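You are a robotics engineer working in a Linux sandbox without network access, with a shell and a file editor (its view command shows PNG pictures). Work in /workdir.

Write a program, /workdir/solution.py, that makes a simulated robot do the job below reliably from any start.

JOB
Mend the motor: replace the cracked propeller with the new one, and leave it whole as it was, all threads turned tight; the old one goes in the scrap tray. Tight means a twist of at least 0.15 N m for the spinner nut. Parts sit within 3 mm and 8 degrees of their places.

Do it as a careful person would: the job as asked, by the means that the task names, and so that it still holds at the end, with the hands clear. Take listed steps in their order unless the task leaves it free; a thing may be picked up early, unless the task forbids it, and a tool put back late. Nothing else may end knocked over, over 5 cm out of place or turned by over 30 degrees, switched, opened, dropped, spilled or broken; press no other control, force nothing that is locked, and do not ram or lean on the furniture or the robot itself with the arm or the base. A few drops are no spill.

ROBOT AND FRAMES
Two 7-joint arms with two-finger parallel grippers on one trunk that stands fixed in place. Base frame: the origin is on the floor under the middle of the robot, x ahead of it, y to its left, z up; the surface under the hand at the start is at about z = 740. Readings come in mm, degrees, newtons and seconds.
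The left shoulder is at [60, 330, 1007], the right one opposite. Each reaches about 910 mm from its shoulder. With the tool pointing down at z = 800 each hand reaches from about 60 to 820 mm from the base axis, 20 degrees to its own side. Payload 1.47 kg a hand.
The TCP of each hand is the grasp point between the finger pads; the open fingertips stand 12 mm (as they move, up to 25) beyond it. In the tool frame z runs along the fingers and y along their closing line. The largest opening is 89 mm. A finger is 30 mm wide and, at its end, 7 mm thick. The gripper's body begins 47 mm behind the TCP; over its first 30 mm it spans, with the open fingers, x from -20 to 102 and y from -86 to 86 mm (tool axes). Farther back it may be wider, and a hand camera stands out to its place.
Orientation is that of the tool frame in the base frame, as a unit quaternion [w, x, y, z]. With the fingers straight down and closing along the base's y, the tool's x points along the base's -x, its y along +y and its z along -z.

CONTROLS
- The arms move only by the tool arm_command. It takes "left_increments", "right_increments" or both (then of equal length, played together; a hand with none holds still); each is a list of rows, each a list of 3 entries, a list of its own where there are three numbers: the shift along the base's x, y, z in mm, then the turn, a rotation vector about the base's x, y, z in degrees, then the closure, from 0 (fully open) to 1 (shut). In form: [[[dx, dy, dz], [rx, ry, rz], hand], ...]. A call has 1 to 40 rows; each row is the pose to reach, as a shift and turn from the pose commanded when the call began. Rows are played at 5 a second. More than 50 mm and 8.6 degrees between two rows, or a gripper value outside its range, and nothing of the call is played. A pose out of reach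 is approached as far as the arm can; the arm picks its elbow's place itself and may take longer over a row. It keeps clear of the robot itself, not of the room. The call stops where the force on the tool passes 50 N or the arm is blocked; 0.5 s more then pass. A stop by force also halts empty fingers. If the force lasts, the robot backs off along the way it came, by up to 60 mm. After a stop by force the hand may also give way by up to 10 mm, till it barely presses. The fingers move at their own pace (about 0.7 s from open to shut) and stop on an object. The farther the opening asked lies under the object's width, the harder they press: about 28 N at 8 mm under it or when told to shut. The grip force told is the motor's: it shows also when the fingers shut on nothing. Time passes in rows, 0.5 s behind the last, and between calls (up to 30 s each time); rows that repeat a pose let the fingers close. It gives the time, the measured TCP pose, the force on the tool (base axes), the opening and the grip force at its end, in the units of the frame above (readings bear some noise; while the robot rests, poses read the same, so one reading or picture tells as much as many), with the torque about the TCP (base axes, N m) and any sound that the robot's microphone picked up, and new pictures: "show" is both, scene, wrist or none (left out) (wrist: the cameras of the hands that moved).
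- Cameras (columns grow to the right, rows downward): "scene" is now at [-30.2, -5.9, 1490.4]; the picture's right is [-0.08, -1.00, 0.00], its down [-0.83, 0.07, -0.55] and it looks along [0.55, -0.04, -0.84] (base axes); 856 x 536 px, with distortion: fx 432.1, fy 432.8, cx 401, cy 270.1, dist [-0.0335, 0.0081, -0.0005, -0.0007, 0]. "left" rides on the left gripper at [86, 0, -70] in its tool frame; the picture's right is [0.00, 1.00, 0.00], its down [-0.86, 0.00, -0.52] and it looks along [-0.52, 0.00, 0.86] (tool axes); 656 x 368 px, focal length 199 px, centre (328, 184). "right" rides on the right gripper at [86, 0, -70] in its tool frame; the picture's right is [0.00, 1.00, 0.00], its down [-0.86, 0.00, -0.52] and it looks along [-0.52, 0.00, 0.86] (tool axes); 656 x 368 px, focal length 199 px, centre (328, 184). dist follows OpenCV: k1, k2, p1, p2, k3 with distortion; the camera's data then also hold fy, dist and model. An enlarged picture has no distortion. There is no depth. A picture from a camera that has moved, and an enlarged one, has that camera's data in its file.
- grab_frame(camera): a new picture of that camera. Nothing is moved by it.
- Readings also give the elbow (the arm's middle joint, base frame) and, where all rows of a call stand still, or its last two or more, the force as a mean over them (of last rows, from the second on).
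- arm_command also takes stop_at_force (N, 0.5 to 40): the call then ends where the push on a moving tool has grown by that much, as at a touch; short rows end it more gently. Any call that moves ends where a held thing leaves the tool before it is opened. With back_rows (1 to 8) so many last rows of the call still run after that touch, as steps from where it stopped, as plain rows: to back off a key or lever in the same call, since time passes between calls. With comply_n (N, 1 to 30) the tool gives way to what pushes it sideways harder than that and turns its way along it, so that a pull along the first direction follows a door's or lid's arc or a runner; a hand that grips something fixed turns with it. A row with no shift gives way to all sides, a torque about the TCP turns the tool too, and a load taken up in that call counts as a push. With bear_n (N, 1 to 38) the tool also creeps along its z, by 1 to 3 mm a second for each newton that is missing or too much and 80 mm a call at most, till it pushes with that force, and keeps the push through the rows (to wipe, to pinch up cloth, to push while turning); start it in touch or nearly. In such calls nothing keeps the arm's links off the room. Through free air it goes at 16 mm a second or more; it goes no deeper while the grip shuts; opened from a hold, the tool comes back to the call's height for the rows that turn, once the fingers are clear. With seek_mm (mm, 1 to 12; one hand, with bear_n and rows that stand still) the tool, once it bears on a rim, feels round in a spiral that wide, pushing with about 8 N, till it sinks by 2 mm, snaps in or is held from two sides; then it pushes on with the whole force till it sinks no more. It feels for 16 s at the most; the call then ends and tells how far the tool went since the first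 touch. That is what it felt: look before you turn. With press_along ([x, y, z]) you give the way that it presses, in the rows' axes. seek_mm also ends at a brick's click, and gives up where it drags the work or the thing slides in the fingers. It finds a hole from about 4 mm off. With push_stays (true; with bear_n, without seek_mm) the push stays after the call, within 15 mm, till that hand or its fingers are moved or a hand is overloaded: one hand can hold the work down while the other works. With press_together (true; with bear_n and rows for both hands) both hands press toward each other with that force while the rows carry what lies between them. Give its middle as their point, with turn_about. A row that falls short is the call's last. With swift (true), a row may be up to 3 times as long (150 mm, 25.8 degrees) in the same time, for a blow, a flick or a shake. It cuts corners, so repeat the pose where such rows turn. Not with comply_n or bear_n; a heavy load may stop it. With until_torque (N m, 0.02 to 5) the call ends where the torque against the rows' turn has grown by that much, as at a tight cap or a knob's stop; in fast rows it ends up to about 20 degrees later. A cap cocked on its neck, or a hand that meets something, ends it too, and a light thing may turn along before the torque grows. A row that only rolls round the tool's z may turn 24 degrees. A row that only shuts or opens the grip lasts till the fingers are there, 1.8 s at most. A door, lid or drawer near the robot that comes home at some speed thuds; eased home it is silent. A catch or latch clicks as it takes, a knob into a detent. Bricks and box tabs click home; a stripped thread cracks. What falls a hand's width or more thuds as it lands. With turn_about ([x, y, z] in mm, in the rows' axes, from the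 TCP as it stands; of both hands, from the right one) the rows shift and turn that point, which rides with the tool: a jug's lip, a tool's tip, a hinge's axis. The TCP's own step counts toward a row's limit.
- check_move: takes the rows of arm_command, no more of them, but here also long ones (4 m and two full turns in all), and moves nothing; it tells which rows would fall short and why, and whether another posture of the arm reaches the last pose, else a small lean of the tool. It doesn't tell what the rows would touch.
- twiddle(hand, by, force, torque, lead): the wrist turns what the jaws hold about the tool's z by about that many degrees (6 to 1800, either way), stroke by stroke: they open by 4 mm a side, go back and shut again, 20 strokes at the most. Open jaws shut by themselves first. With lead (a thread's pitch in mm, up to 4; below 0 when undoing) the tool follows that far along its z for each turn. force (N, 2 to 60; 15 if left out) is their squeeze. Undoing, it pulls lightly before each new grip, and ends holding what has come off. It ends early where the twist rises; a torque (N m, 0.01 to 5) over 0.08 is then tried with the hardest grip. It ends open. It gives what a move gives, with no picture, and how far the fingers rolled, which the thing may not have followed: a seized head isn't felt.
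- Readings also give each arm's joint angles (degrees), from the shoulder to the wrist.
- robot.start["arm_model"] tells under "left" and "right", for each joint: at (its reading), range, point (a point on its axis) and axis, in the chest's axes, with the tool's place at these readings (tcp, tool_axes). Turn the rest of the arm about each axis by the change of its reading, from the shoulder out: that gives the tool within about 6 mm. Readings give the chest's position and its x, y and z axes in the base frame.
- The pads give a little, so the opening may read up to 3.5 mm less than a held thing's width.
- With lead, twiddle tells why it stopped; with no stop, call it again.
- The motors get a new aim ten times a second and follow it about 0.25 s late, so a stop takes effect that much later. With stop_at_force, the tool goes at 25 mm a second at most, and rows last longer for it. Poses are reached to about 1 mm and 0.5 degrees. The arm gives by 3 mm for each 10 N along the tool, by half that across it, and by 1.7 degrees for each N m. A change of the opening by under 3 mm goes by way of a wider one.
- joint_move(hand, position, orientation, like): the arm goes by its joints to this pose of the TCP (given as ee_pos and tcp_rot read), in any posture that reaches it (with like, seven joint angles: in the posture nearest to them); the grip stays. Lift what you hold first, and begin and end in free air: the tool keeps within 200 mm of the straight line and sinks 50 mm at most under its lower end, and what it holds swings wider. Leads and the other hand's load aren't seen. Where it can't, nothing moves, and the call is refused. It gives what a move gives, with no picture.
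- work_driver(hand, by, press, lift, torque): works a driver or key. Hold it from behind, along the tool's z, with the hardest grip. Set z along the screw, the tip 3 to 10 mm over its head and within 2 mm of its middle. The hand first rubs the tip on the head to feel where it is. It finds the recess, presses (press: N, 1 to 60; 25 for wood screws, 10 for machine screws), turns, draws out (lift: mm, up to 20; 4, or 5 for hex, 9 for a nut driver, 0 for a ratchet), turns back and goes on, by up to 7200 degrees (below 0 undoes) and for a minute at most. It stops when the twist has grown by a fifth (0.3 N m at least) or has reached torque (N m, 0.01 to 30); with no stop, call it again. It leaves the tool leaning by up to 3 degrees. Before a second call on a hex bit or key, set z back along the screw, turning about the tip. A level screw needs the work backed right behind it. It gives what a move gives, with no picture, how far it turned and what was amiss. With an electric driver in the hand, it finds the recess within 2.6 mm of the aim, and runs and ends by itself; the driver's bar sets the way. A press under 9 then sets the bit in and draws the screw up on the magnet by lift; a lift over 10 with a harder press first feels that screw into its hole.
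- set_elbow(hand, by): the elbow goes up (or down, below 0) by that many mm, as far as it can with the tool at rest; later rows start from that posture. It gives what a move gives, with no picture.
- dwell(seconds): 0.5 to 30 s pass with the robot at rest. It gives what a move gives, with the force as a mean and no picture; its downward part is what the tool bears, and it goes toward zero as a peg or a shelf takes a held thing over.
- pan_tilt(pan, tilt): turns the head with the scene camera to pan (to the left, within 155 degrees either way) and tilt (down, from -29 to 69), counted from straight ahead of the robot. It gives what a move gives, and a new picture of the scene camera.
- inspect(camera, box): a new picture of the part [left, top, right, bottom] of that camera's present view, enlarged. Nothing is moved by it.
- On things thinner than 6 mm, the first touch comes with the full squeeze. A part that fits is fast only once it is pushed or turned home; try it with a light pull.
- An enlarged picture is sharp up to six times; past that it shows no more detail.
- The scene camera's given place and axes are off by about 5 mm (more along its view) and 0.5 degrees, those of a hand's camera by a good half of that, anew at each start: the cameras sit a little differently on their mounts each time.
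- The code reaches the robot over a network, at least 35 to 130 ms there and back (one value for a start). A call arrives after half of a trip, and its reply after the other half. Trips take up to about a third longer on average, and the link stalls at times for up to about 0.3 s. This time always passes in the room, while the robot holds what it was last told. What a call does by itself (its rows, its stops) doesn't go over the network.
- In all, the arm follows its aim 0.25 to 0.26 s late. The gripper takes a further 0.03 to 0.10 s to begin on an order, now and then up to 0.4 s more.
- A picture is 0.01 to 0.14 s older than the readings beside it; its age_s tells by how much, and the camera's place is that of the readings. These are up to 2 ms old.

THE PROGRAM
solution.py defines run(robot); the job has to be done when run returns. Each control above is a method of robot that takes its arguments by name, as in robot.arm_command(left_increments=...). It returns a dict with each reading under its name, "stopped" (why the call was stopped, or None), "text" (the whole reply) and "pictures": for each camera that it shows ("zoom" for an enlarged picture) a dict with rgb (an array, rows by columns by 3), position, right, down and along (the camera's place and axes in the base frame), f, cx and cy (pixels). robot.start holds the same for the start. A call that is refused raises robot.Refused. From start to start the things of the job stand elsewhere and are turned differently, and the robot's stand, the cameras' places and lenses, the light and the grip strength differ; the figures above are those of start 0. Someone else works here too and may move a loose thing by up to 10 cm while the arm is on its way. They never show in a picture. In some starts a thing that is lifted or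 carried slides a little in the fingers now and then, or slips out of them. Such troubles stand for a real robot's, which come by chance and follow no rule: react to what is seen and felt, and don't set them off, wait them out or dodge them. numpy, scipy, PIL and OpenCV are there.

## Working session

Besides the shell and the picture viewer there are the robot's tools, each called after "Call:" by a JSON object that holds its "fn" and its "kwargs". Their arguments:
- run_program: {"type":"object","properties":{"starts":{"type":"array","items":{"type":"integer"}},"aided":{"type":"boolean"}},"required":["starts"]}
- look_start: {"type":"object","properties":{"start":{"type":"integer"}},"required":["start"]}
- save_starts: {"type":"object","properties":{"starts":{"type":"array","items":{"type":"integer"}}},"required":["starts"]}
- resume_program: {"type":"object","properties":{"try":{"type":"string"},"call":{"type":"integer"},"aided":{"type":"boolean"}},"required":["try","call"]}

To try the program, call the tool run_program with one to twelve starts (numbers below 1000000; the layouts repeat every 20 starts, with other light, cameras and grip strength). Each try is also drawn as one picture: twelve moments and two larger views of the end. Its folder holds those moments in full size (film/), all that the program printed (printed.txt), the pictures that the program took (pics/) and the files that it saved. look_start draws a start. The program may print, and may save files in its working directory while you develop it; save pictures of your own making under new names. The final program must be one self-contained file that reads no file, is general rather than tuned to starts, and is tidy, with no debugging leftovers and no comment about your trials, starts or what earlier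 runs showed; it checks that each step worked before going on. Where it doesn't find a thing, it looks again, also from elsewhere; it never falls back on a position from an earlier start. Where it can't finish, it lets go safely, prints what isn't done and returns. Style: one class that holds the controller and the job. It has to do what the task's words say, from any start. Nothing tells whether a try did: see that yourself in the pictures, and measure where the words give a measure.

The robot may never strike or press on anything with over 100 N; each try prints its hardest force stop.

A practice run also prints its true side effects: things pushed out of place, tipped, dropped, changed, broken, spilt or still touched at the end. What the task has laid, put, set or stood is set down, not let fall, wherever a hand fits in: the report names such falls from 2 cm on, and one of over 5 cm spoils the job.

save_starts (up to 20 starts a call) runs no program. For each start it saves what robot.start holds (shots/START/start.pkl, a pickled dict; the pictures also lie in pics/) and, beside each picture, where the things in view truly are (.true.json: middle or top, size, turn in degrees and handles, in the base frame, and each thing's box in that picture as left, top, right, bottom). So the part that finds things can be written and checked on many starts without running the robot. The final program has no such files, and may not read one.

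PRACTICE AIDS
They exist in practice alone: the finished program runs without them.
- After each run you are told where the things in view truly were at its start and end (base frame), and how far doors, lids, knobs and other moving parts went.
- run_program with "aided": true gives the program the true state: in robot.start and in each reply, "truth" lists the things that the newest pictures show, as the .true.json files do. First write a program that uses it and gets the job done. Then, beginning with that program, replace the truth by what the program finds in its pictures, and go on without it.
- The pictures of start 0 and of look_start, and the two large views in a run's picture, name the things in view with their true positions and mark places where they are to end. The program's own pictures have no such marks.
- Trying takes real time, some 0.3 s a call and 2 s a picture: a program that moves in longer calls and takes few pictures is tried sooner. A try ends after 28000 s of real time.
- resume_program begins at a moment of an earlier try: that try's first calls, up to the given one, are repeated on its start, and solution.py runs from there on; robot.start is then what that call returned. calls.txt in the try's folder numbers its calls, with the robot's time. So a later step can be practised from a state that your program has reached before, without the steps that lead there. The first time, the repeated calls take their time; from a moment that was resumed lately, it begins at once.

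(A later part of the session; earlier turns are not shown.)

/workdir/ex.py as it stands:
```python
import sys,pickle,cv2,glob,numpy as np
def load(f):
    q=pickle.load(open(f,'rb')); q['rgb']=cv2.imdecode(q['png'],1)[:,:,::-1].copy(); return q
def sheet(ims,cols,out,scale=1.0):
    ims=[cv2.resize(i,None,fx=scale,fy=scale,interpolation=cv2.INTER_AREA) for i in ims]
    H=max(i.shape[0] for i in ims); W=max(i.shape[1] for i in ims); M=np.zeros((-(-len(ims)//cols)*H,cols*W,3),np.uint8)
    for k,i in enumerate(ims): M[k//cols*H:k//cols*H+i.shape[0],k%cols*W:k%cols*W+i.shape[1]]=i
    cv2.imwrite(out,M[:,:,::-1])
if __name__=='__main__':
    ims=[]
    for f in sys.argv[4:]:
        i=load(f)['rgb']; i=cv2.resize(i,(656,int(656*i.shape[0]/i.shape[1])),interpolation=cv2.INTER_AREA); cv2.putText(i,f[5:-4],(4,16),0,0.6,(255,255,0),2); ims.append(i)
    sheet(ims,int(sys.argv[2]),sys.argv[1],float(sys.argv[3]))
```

```bash
cd /workdir && cut -c1-330 runs/014_start16/log.txt | sed 's/ Tz [-0-9.]*//; s/np.float64//g'; head -20 runs/014_start10/log.txt | cut -c1-200;  python3 ex.py tmp/a.png 3 0.9 runs/014_start10/d00[12]*.pkl runs/014_start16/d00[2-8]*.pkl
```

```text
STEP survey
#1 joint_move  l 2.6 [ 329.6  580.2 1109.6] y129.9 [0.1 0.2] F [-0.5, 0.3, -0.4] o 88.8 0.1 j7 -92.4 
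#2 mv  r 3.8 [ 491.   -65.  1110.6] y0.0 [0. 0.] F [0.3, -0.2, -0.7] o 88.7 0.0 j7 -146.6 
#3 joint_move  r 6.4 [ 331.6 -579.2 1109.6] y-129.9 [0. 0.] F [0.4, 0.2, -0.6] o 88.7 0.1 j7 -92.0 
  pic 1 scene (536, 856) 390.5
  SEE match stand [418.   42.  748.2 100. ] 0.44 ('truth', [415.0, 30.0, 822.0], -90.0, 0) ERR [  3.   12.  -73.8] 10.0
  SEE match tray [322.8  19.6 765.   88. ] 0.81 ('truth', [323.0, 17.0, 752.0], 177.0, 0) ERR [-0.2  2.6 13. ] -89.0
  SEE match new propeller [308.8 198.8 746.   20. ] 0.94 ('truth', [304.0, 197.0, 746.0], -161.0, 0) ERR [4.8 1.8 0. ] 1.0
STEP locate_motor
#5 mv  l 16.0 [417.3  39.9 961.8] y90.1 [ 0.1 -0.1] F [-0.5, 1.1, -0.6] o 88.8 0.0 j7 -52.4 
#6 mv  l 17.4 [417.6  41.1 962. ] y90.2 [0.  0.2] F [-0.3, 0.1, -0.6] o 88.8 0.1 j7 -52.8 
  pic 2 left (368, 656) 199.0
  SEE match stand [413.5  40.5 748.2  92. ] 0.35 ('truth', [415.0, 30.0, 822.0], -90.0, 0) ERR [ -1.5  10.5 -73.8] 2.0
#8 mv  l 19.9 [412.4  -5.2 897.3] y90.2 [0.  0.2] F [0.1, 0.1, 0.9] o 88.8 0.1 j7 -36.1 
  pic 3 left (368, 656) 653.7
#10 mv  l 22.1 [415.1  62.4 888. ] y89.8 [-0.2 24.5] F [0.6, -0.1, 0.4] o 88.8 0.0 j7 -93.6 
  pic 4 left (368, 656) 542.3
#12 mv  l 25.0 [442.9  62.5 933.2] y35.2 [0.5 0.1] F [0.1, -0.7, 0.3] o 88.8 0.1 j7 -107.3 
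  pic 5 left (368, 656) 530.5
#14 mv  l 28.0 [411.2 -68.3 903.6] y90.2 [ -0.  -15.3] F [0.5, 0.7, 0.8] o 88.8 0.0 j7 -20.3 
  pic 6 left (368, 656) 903.9
#16 mv  l 31.7 [343.4  40.8 938.1] y179.8 [ 0.1 -0.1] F [-0.1, -0.2, 0.1] o 88.8 0.0 j7 36.6 
  pic 7 left (368, 656) 636.6
#18 mv  l 35.5 [413.9  85.5 895. ] y269.8 [-0.4  0.1] F [0.3, -0.2, -0.7] o 88.8 0.1 j7 122.2 
  pic 8 left (368, 656) 647.9
#20 mv  l 36.9 [414.5  40.4 965.6] y270.2 [0.  0.2] F [-0.5, 0.4, 0.4] o 88.8 0.1 j7 127.2 
#21 mv  l 43.1 [414.8  32.2 964.2] y113.7 [-0.1  0.1] F [-0.4, -1.3, 0.1] o 0.2 16.5 j7 -27.2 
#22 mv  l 44.3 [413.5  30.4 964.8] y89.8 [-0.1  0.1] F [-1.0, -0.1, -0.6] o 0.2 16.7 j7 -50.7 
#23 mv  l 46.1 [414.2  30.4 884.9] y90.0 [-0.1  0.1] F [0.0, -0.7, -0.7] o 0.2 16.2 j7 -44.4 
#24 mv  l 47.3 [415.6  30.3 878.7] y90.0 [-0.1  0.1] F [-0.8, -0.5, -0.2] o 0.2 16.3 j7 -43.7 
#25 mv  l 48.3 [414.7  30.3 878.8] y90.0 [-0.1  0.1] F [0.2, -0.7, -0.5] o 0.2 16.5 j7 -43.7 
#26 mv {'stop_at_force': 3} l 52.6 [414.6  30.2 861.5] y90.0 [-0.1  0.1] F [-0.2, 0.3, 0.9] o 0.2 16.1 j7 -41.8 ["stopped in row 19 (left hand): the force on the tool changed by as much as was asked; the commanded pose now lies on the row's line, as far along as the tool got"]
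#27 mv  l 53.6 [414.3  30.1 884. ] y90.0 [-0.1  0.1] F [-0.3, -0.2, 0.2] o 0.2 16.5 j7 -44.2 
AXIS [414.62  29.9  747.78] 90.04918962091672 739.9 [ 0.68  0.29 -1.26  0.35  0.12 -0.  ] [0.38 0.79 0.16] [3.01 1.31 0.  ] ('ERR', array([-0.38, -0.1 ]))
STEP remove_nut
#28 mv  l 55.0 [414.1  29.7 884.4] y90.0 [-0.1  0.1] F [0.6, -0.1, -0.5] o 0.2 16.0 j7 -44.2 
#29 mv  l 56.2 [414.4  29.5 879.2] y90.0 [-0.1  0.1] F [0.0, -0.6, 0.4] o 0.2 16.6 j7 -43.6 
#30 mv {'stop_at_force': 3} l 61.1 [414.6  30.1 861.5] y90.0 [-0.2 -0. ] F [-0.7, 0.6, 1.7] o 0.2 16.7 j7 -41.8 ["stopped in row 22 (left hand): the force on the tool changed by as much as was asked; the commanded pose now lies on the row's line, as far along as the tool got"]
#31 mv  l 62.0 [413.1  30.9 885.6] y90.2 [0. 0.] F [-0.1, 0.0, 0.6] o 0.2 16.1 j7 -44.5 
#32 mv  l 63.2 [413.7  29.4 966.8] y90.2 [0.  0.2] F [-0.4, -0.5, 0.5] o 0.2 16.0 j7 -50.5 
#33 mv  l 65.4 [415.3  28.6 964.7] y30.1 [ 0.3 -0.3] F [-0.1, 0.1, 0.4] o 41.4 0.0 j7 -109.6 
#34 mv  l 67.2 [415.5  26.9 884.3] y30.3 [ 0.3 -0.2] F [0.5, -0.5, 0.4] o 41.4 0.1 j7 -103.4 
#35 mv {'stop_at_force': 5} l 70.4 [414.6  28.7 835.5] y30.3 [ 0.4 -0.2] F [-0.2, -0.4, -0.6] o 41.4 0.1 j7 -98.6 
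#36 mv  l 71.6 [414.3  31.  833.7] y30.3 [ 0.3 -0.2] F [-0.3, 1.0, 0.2] o 41.4 0.1 j7 -98.8 
#37 mv  l 72.6 [414.4  31.2 832.7] y29.7 [-0.1  0. ] F [-0.5, 0.1, -0.7] o 41.4 0.0 j7 -99.7 
#38 mv  l 73.6 [414.7  30.1 833.8] y30.3 [-0.1  0. ] F [-0.1, 0.3, -0.8] o 41.4 0.0 j7 -99.2 
#39 twiddle {'by': -900, 'force': 25, 'torque': 0.5, 'lead': -1.0} l 138.1 [415.7  30.4 836.7] y210.3 [ 0.  -0.4] F [0.7, 0.1, 0.0] o 39.2 0.0 j7 72.6 ['fingers rolled: -900.0', 'strokes: 6']
#40 mv  l 142.7 [414.1  29.1 836.4] y53.4 [-0.  -0.3] F [-0.5, -0.3, -0.7] o 37.4 0.1 j7 -79.4 
#41 mv  l 144.3 [414.3  29.3 836.7] y30.3 [0.3 0.1] F [-0.5, 0.1, -0.3] o 37.4 0.0 j7 -102.2 
#42 twiddle {'by': -900, 'force': 25, 'torque': 0.5, 'lead': -1.0} l 208.2 [414.5  28.8 839.4] y209.4 [0.1 0.1] F [-0.3, 0.0, 0.6] o 38.0 0.0 j7 72.2 ['fingers rolled: -900.0', 'strokes: 6']
#43 mv  l 212.8 [413.7  30.5 839. ] y53.3 [-0.2  0.1] F [0.2, -0.3, 0.0] o 38.0 0.1 j7 -81.2 
#44 mv  l 214.4 [413.8  30.4 839.1] y30.3 [-0.2  0.1] F [0.4, -0.6, 0.3] o 38.0 0.0 j7 -103.6 
#45 mv  l 215.4 [414.4  29.8 839.1] y30.0 [ 0.1 -0.1] F [-0.9, 0.4, -0.1] o 38.0 0.2 j7 -103.4 
#46 twiddle {'by': -900, 'force': 25, 'torque': 0.5, 'lead': -1.0} l 238.8 [415.1  30.4 844.7] y289.8 [-0.1 -0.1] F [-0.1, -0.2, 0.0] o 25.5 20.0 j7 150.7 ['fingers rolled: -440.0', 'strokes: 3', 'stopped: it has come off its thread and is still held']
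#47 mv  l 239.8 [415.4  30.7 857.4] y289.8 [-0.1 -0.1] F [-0.6, -0.2, -0.2] o 25.5 20.5 j7 150.5 
#48 mv  l 244.4 [ 416.8 -122.   858.5] y130.5 [-0.1 -0. ] F [0.1, 0.2, 0.2] o 25.5 20.0 j7 12.5 
#49 mv  l 246.4 [ 416.2 -160.   858. ] y90.4 [-0.  -0.2] F [-1.0, -0.3, -0.5] o 25.5 20.1 j7 -22.1 
#50 mv  l 248.4 [ 411.7 -158.9  786.8] y90.5 [-0.  -0.2] F [-0.5, -0.2, -0.3] o 25.5 19.8 j7 -19.6 
#51 mv {'stop_at_force': 3} l 252.2 [ 413.3 -160.5  768.1] y90.5 [-0.  -0.2] F [-0.3, 0.1, 1.2] o 25.5 19.8 j7 -19.1 ["stopped in row 16 (left hand): the force on the tool changed by as much as was asked; the commanded pose now lies on the row's line, as far along as the tool got"]
#52 mv  l 254.0 [ 413.3 -160.5  768.1] y90.5 [-0.  -0.2] F [-0.7, 0.1, -0.4] o 39.2 0.3 j7 -19.1 
#53 mv  l 255.4 [ 413.6 -160.3  884.7] y90.5 [-0.  -0.2] F [-0.2, 0.8, -1.0] o 39.2 0.1 j7 -22.9 
STEP scrap_old_propeller
#54 mv  l 256.6 [ 414.9 -160.8  961. ] y90.4 [-0.  -0.2] F [0.2, 0.6, -0.5] o 39.2 0.2 j7 -24.9 
#55 mv  l 258.4 [415.7  32.8 965.8] y89.8 [-0.   0.3] F [-0.3, 0.5, 0.6] o 34.2 0.0 j7 -51.0 
#56 mv  l 260.2 [415.1  30.3 883.7] y89.8 [-0.   0.2] F [0.0, -0.5, -0.7] o 34.2 0.0 j7 -46.9 
  pic 9 left (368, 656) 199.0
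  SEE match cracked propeller [416.12  32.9  799.9   92.  ] 0.61 ('truth', [415.0, 30.0, 800.0], -90.0, 0) ERR [ 1.1  2.9 -0.1] 2.0
#58 mv  l 261.8 [415.2  30.2 883.8] y91.9 [0.  0.2] F [0.0, -0.3, 0.4] o 34.2 0.2 j7 -44.9 
#59 mv {'stop_at_force': 5} l 265.6 [414.5  29.4 824.8] y91.9 [0.  0.2] F [0.1, 0.2, 0.0] o 34.2 0.0 j7 -40.4 
#60 mv  l 266.8 [414.8  28.2 822.9] y91.9 [0.  0.2] F [0.5, -0.6, -0.4] o 34.2 0.1 j7 -40.0 
#61 mv  l 267.8 [414.5  30.4 821.7] y91.9 [0.  0.2] F [0.1, -0.3, -0.1] o 34.2 0.1 j7 -40.3 
#62 mv  l 268.8 [414.4  30.4 821.7] y91.9 [0.  0.2] F [0.0, 0.2, -0.2] o 34.2 0.0 j7 -40.2 
#63 mv  l 269.8 [414.9  29.8 821.4] y91.9 [0.  0.2] F [-0.1, 0.2, -0.5] o 34.2 0.0 j7 -40.1 
#64 mv  l 271.8 [414.8  29.7 821.4] y91.9 [-0.  -0.2] F [0.2, 0.4, -0.2] o 20.1 19.5 j7 -39.7 
#65 mv  l 273.4 [414.7  29.4 856.5] y91.9 [-0.  -0.2] F [0.9, 0.2, -0.2] o 20.1 20.0 j7 -42.5 
#66 mv  l 275.6 [322.   18.1 857.3] y87.9 [0. 0.] F [0.7, 0.9, -0.1] o 20.1 20.2 j7 -44.0 
  pic 10 left (368, 656) 199.0
  SEE match tray [322.79  18.29 764.9   88.  ] 0.58 ('truth', [323.0, 17.0, 752.0], 177.0, 0) ERR [-0.2  1.3 12.9] -89.0
#68 mv  l 278.8 [321.   19.7 800.6] y87.9 [0.2 0. ] F [-0.3, -0.3, 0.2] o 20.1 20.3 j7 -36.9 
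#69 mv {'stop_at_force': 3} l 283.7 [320.3  19.5 771.2] y87.9 [0. 0.] F [0.3, 0.3, 0.2] o 20.1 19.1 j7 -31.7 ["stopped in row 21 (left hand): the force on the tool changed by as much as was asked; the commanded pose now lies on the row's line, as far along as the tool got"]
#70 mv  l 285.5 [320.3  18.6 771.1] y87.9 [0. 0.] F [-0.6, 0.0, 0.6] o 34.2 0.0 j7 -31.6 
#71 mv  l 287.1 [317.1  18.2 885.9] y87.9 [0. 0.] F [-0.6, -0.4, -0.1] o 34.2 0.0 j7 -46.3 
STEP fit_new_propeller
#72 mv  l 288.2 [319.1  18.6 966. ] y87.9 [0. 0.] F [0.5, 0.5, 0.0] o 34.2 0.0 j7 -49.4 
#73 mv  l 290.7 [303.1 196.5 965.8] y19.8 [-0.1 -0.1] F [0.1, 0.2, 0.4] o 31.4 0.0 j7 -134.6 
#74 mv  l 292.5 [303.  197.3 884.4] y19.9 [ 0.1 -0.1] F [-0.4, 0.7, -0.4] o 31.4 0.0 j7 -134.1 
  pic 11 left (368, 656) 199.0
  SEE match new propeller [304.29 195.99 745.9   20.  ] 0.94 ('truth', [304.0, 197.0, 746.0], -161.0, 0) ERR [ 0.3 -1.  -0.1] 1.0
#76 mv  l 294.5 [304.5 194.3 870.4] y19.9 [ 0.1 -0.1] F [-1.3, -1.4, 0.1] o 31.4 0.1 j7 -133.8 
#77 mv {'stop_at_force': 5} l 297.3 [305.9 195.  817.1] y19.9 [ 0.1 -0.1] F [0.1, -0.4, 0.7] o 31.4 0.1 j7 -133.5 
#78 mv  l 298.4 [305.7 195.1 816.8] y19.9 [ 0.1 -0.1] F [1.0, -0.4, 0.6] o 31.4 0.2 j7 -133.5 
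  pic 12 left (368, 656) 281.6
  SEE match new propeller [302.79 195.99 745.9   20.  ] 0.93 ('truth', [304.0, 197.0, 746.0], -161.0, 0) ERR [-1.2 -1.  -0.1] 1.0
  SEE fit new propeller [304.05 196.64 745.52  19.05] 0.93 ('truth', [304.0, 197.0, 746.0], -161.0, 0) ERR [ 0.1 -0.4 -0.5] 0.1
     q [ 0.12 -0.05  1.  ]
#80 mv  l 299.8 [304.6 196.9 816.6] y19.5 [ 0.1 -0.1] F [0.7, 0.4, -0.5] o 31.4 0.0 j7 -134.2 
#81 mv {'stop_at_force': 5} l 302.8 [305.4 196.5 770.6] y19.5 [ 0.1 -0.1] F [-0.4, -0.4, -0.3] o 31.4 0.0 j7 -133.4 
#82 mv  l 303.9 [303.7 196.3 768.1] y18.9 [ 0.1 -0.1] F [-1.3, -0.1, -0.3] o 31.4 0.0 j7 -133.7 
#83 mv  l 304.9 [303.7 197.7 766.6] y18.9 [-0.3  0.1] F [-0.6, 0.4, 0.8] o 31.4 0.0 j7 -135.0 
#84 mv  l 306.0 [303.9 196.5 766.8] y18.9 [-0.3  0.1] F [0.4, -0.4, 0.8] o 31.4 0.1 j7 -134.8 
#85 mv  l 307.8 [303.9 196.5 766.8] y18.9 [ 0.1 -0.1] F [-0.5, -0.5, -0.2] o 19.8 19.6 j7 -133.6 
#86 mv  l 310.9 [304.8 195.9 859.1] y19.0 [0.2 0.2] F [0.7, 0.1, -0.2] o 19.8 19.7 j7 -135.5 
#87 mv  l 314.3 [415.5  29.3 858.7] y89.8 [-0.   0.2] F [0.2, 0.2, -0.1] o 19.8 19.9 j7 -47.2 
#88 mv  l 315.5 [415.2  30.3 849.7] y90.4 [0.  0.2] F [0.4, -0.2, -0.3] o 19.8 19.8 j7 -46.5 
  pic 13 left (368, 656) 229.5
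  SEE match new propeller [415.2  30.3 828.7  90.4] 0.86 ('truth', [415.0, 30.0, 829.0], -90.0, 0) ERR [ 0.2  0.3 -0.3] 0.4
  SEE fit new propeller [414.76  30.89 828.45  90.7 ] 0.86 ('truth', [415.0, 30.0, 829.0], -90.0, 0) ERR [-0.2  0.9 -0.6] 0.7
     q [0.17 0.07 0.99]
#90 mv  l 317.1 [415.2  29.2 848.9] y89.9 [-0.   0.2] F [-0.7, -0.6, 0.1] o 19.8 20.2 j7 -46.8 
  pic 14 left (368, 656) 229.5
  SEE match new propeller [415.2   29.2  827.9   89.92] 0.87 ('truth', [415.0, 29.0, 828.0], -90.0, 0) ERR [ 0.2  0.2 -0.1] -0.1
  SEE fit new propeller [414.97  29.83 827.6   90.18] 0.87 ('truth', [415.0, 29.0, 828.0], -90.0, 0) ERR [-0.   0.8 -0.4] 0.2
     q [0.17 0.08 0.99]
#92 mv {'stop_at_force': 4} l 322.3 [415.   29.3 820.5] y89.9 [-0.   0.2] F [-0.3, 1.2, 0.8] o 19.8 19.9 j7 -45.3 ["stopped in row 21 (left hand): the force on the tool changed by as much as was asked; the commanded pose now lies on the row's line, as far along as the tool got"]
#93 mv  l 324.1 [414.9  28.4 820.6] y89.9 [-0.   0.2] F [0.5, 0.2, 0.5] o 33.4 0.0 j7 -45.1 
#94 mv  l 325.1 [415.2  29.2 884.9] y89.9 [-0.   0.2] F [-0.2, 0.7, -0.1] o 33.4 0.0 j7 -48.2 
#95 mv  l 326.5 [415.4  30.1 884.9] y89.9 [-0.   0.2] F [-0.1, -0.6, -0.5] o 33.4 0.0 j7 -48.3 
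  pic 15 left (368, 656) 199.0
  SEE match new propeller [414.62  29.9  799.9   92.  ] 0.82 ('truth', [415.0, 30.0, 800.0], -90.0, 0) ERR [-0.4 -0.1 -0.1] 2.0
  SEE fit new propeller [414.6   29.75 798.84  90.16] 0.82 ('truth', [415.0, 30.0, 800.0], -90.0, 0) ERR [-0.4 -0.2 -1.2] 0.2
     q [ 0.16 -0.    1.  ]
STEP refit_nut
#97 mv  l 328.5 [413.1  30.1 962.7] y89.9 [0.2 0. ] F [-0.2, 0.2, -0.4] o 33.4 0.0 j7 -50.1 
#98 mv  l 330.4 [ 414.7 -161.9  967. ] y89.9 [ 0.1 -0.1] F [-0.1, -0.4, -0.1] o 44.0 0.1 j7 -28.6 
#99 mv  l 332.2 [ 414.6 -161.3  885.3] y89.9 [0.2 0. ] F [0.7, -0.1, 0.5] o 44.0 0.0 j7 -27.2 
  pic 16 left (368, 656) 199.0
  SEE find nut [ 413.3 -160.5  739.9    0. ] 0.32 ('truth', [413.0, -161.0, 755.0], 107.0, 0) ERR [  0.3   0.5 -15.1] 73.0
#101 mv  l 333.6 [ 413.4 -159.4  871.1] y90.0 [0.2 0. ] F [0.4, -0.7, 0.1] o 44.0 0.1 j7 -26.9 
#102 mv {'stop_at_force': 5} l 336.4 [ 411.7 -159.5  815.8] y89.9 [ 0.1 -0.1] F [0.1, -0.1, 0.5] o 44.0 0.1 j7 -25.5 
#103 mv  l 337.6 [ 411.6 -159.4  815.5] y89.9 [0.2 0. ] F [-0.2, 0.4, 0.3] o 44.0 0.0 j7 -25.5 
  pic 17 left (368, 656) 787.2
  SEE find nut [ 413.3 -162.   739.9    0. ] 0.36 ('truth', [413.0, -161.0, 755.0], 107.0, 0) ERR [  0.3  -1.  -15.1] 73.0
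  SEE fit nut [ 413.34 -160.06  739.9     0.  ] 0.36 ('truth', [413.0, -161.0, 755.0], 107.0, 0) ERR [  0.3   0.9 -15.1] 73.0
#105 mv  l 338.8 [ 412.8 -160.3  816.3] y89.9 [0.2 0. ] F [0.5, -0.2, 0.0] o 44.0 0.0 j7 -25.5 
#106 mv {'stop_at_force': 5} l 341.8 [ 412.9 -160.1  770. ] y89.9 [ 0.1 -0.1] F [0.6, 0.2, -1.1] o 44.0 0.0 j7 -24.5 
#107 mv  l 343.0 [ 413.5 -158.9  767.7] y89.9 [0.2 0. ] F [0.5, 0.3, 0.5] o 44.0 0.0 j7 -24.5 
#108 mv  l 344.0 [ 413.5 -160.   767.7] y89.9 [0.2 0. ] F [-0.2, -0.1, 0.1] o 44.0 0.0 j7 -24.4 
#109 mv  l 346.0 [ 413.4 -160.4  767.6] y89.9 [-0.3 -0. ] F [0.0, -0.3, 0.2] o 25.2 19.6 j7 -24.0 
#110 mv  l 349.0 [ 413.4 -160.2  858.3] y89.9 [-0.3 -0. ] F [0.2, -0.2, -0.1] o 25.2 19.4 j7 -26.3 
#111 mv  l 352.2 [413.9  29.7 859.7] y90.3 [-0.  -0.5] F [-0.5, 0.8, 0.0] o 25.2 20.1 j7 -45.6 
#112 mv  l 356.0 [414.7  29.9 856.1] y199.9 [-0.4 -0.1] F [-0.8, -0.2, -1.0] o 25.2 20.1 j7 62.5 
#113 mv  l 357.2 [415.   30.6 848.2] y199.8 [-0.4 -0.1] F [0.3, -0.3, -0.3] o 25.2 20.2 j7 62.6 
#114 mv  l 358.2 [414.9  29.8 848.3] y200.3 [ 0.2 -0.2] F [-0.5, 0.5, -0.4] o 25.2 20.3 j7 62.7 
#115 mv {'stop_at_force': 4} l 360.6 [414.9  29.6 843.3] y200.3 [ 0.2 -0.2] F [-0.7, 1.1, 1.3] o 25.2 19.3 j7 62.9 ["stopped in row 9 (left hand): the force on the tool changed by as much as was asked; the commanded pose now lies on the row's line, as far along as the tool got"]
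#116 mv {'bear_n': 8, 'seek_mm': 4} l 368.4 [414.5  30.  838.8] y200.1 [-0.3  0.9] F [-0.2, 0.4, -0.7] o 25.2 20.3 j7 64.5 ['the left tool went since the first touch: [-0.9, 0.3, -4.1]', 'stopped in row 3 (left hand): it sank and bears again, or is held from two sides; the commanded pose is now the measured one']
#117 twiddle {'by': 1080, 'force': 20, 'torque': 0.22, 'lead': 1.0} l 430.2 [414.4  29.9 838.3] y19.5 [ 0.5 -0.7] F [-0.5, 0.0, 0.0] o 38.3 0.0 j7 -106.7 ['fingers rolled: 1080.0', 'strokes: 7']
#118 mv  l 434.8 [414.   30.  838.8] y176.4 [ 0.2 -0.3] F [-0.7, 0.3, -0.4] o 38.3 0.1 j7 41.8 
#119 mv  l 436.4 [414.7  30.4 838.6] y199.8 [ 0.3 -0.4] F [0.3, -1.2, -0.6] o 38.3 0.0 j7 64.2 
#120 twiddle {'by': 1080, 'force': 20, 'torque': 0.22, 'lead': 1.0} l 507.3 [414.8  30.  836.2] y61.3 [0.4 0.6] F [0.7, -0.4, 0.8] o 38.3 0.1 j7 -71.8 ['fingers rolled: 1056.0', 'strokes: 8', 'stopped: the twist at the wrist rose to the torque asked for']
#121 mv  l 508.5 [414.8  30.  836.2] y61.3 [0.4 0.6] F [-0.4, -0.2, 0.5] o 40.0 0.0 j7 -71.8 
#122 mv  l 509.5 [414.7  31.  886.4] y61.3 [0.3 0.6] F [0.6, 0.5, 0.5] o 40.0 0.1 j7 -75.9 
#123 mv  l 511.5 [415.3  30.3 885.7] y90.2 [-0.1  0.1] F [0.0, 0.2, -0.7] o 0.1 16.0 j7 -46.5 
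#124 mv  l 512.7 [414.6  30.7 878.8] y90.2 [-0.1  0.1] F [-0.8, 0.5, 0.0] o 0.1 15.9 j7 -46.1 
#125 mv  l 513.7 [414.5  29.6 878.9] y90.2 [-0.1  0.1] F [0.2, -0.4, 0.2] o 0.1 16.3 j7 -45.9 
#126 mv {'stop_at_force': 3} l 518.2 [415.1  29.4 861.5] y90.2 [-0.1  0.1] F [-0.2, 0.4, 0.6] o 0.1 16.2 j7 -44.7 ["stopped in row 19 (left hand): the force on the tool changed by as much as was asked; the commanded pose now lies on the row's line, as far along as the tool got"]
#127 mv  l 519.0 [415.1  30.7 883.5] y90.2 [-0.1  0.1] F [0.8, 1.2, -0.3] o 0.1 16.2 j7 -46.4 
#128 mv  l 520.4 [414.   31.4 884.2] y90.2 [-0.1  0.1] F [-0.9, 0.4, 0.1] o 33.9 0.1 j7 -46.6 
  pic 18 left (368, 656) 199.0
  SEE match new propeller [414.62  32.9  799.9   92.  ] 0.64 ('truth', [415.0, 30.0, 800.0], -90.0, 0) ERR [-0.4  2.9 -0.1] 2.0
  SEE fit new propeller [414.39  29.94 798.86  90.18] 0.64 ('truth', [415.0, 30.0, 800.0], -90.0, 0) ERR [-0.6 -0.1 -1.1] 0.2
     q [0.15 0.02 0.97]
STEP park
#130 mv  l 523.1 [ 415.1   29.7 1111.6] y90.2 [-0.  -0.2] F [-0.4, 0.2, -0.7] o 33.9 0.2 j7 -50.5 
#131 joint_move  l 525.5 [ 330.9  579.  1110.2] y129.8 [-0.1 -0. ] F [0.3, 0.4, 0.2] o 33.9 0.1 j7 -92.1 
PRINT The motor is mended.
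END [('new propeller', [415.0, 30.0, 800.0], -90.0, 0), ('spinner nut', [415.0, 30.0, 822.0], -137.0, 0), ('cracked propeller', [320.0, 20.0, 750.0], -94.0, 0), ('scrap tray', [323.0, 17.0, 752.0], 177.0, 0)]
STEP survey
#1 mv  l 1.2 [ 439.7  146.8 1107.9] y0.0 [-0.1 -0.1] F [0.1, -0.5, -0.7] Tz -0.03 o 89.0 0.0 j7 -145.6 
#2 joint_move  l 4.3 [ 330.1  579.7 1109.8] y129.9 [-0.   0.1] F [-0.7, 0.1, 0.4] Tz 0.0 o 89.0 0.1 j7 -92.3 
#3 mv  r 5.4 [ 431.7 -163.5 1108.9] y0.0 [ 0.  -0.1] F [-0.7, 0.1, 0.3] Tz -0.01 o 88.8 0.0 j7 -140.7 
#4 joint_move  r 8.7 [ 330.1 -580.5 1109.7] y-129.9 [0.  0.1] F [0.0, 0.4, 0.2] Tz -0.01 o 88.8 0.0 j7 -92.2 
  pic 1 scene (536, 856) 357.3
  SEE match stand [406.8 -11.2 748.2  88. ] 0.52 ('truth', [415.0, -20.0, 822.0], -90.0, 0) ERR [ -8.2   8.8 -73.8] -2.0
  SEE match tray [ 381.6 -193.2  765.     0. ] 0.98 ('truth', [385.0, -195.0, 752.0], -90.0, 0) ERR [-3.4  1.8 13. ] -90.0
  SEE match new propeller [325.6 151.2 746.   32. ] 0.92 ('truth', [323.0, 150.0, 746.0], -149.0, 0) ERR [2.6 1.2 0. ] 1.0
STEP locate_motor
#6 mv  r 19.0 [407.4  -7.7 964.7] y-90.3 [0.1 0.1] F [0.6, -0.8, -0.5] Tz -0.04 o 88.8 0.1 j7 -45.5 
#7 mv  r 21.2 [406.5  -7.  964.8] y-90.3 [0.1 0.1] F [0.0, -0.7, 0.1] Tz 0.03 o 88.8 0.0 j7 -45.3 
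  pic 2 right (368, 656) 199.0
  SEE match stand None 0.35 ('truth', [415.0, -20.0, 822.0], -90.0, 0) 
PRINT Setback: the hand's camera does not see the stand
#9 mv  r 23.5 [406.5  -7.1 964.8] y-90.3 [-0.   0.2] F [-0.9, -0.5, 0.9] Tz 0.0 o 88.8 0.0 j7 -45.3 
#10 mv  r 24.9 [407.3 -10.9 965.4] y-89.8 [-0.1 -0.4] F [1.2, 0.4, -0.2] Tz 0.0 o 88.8 0.0 j7 -46.1 
  pic 3 right (368, 656) 199.0
  SEE match stand None 0.35 ('truth', [415.0, -20.0, 822.0], -90.0, 0) 
PRINT Setback: the hand's camera does not see the stand
```

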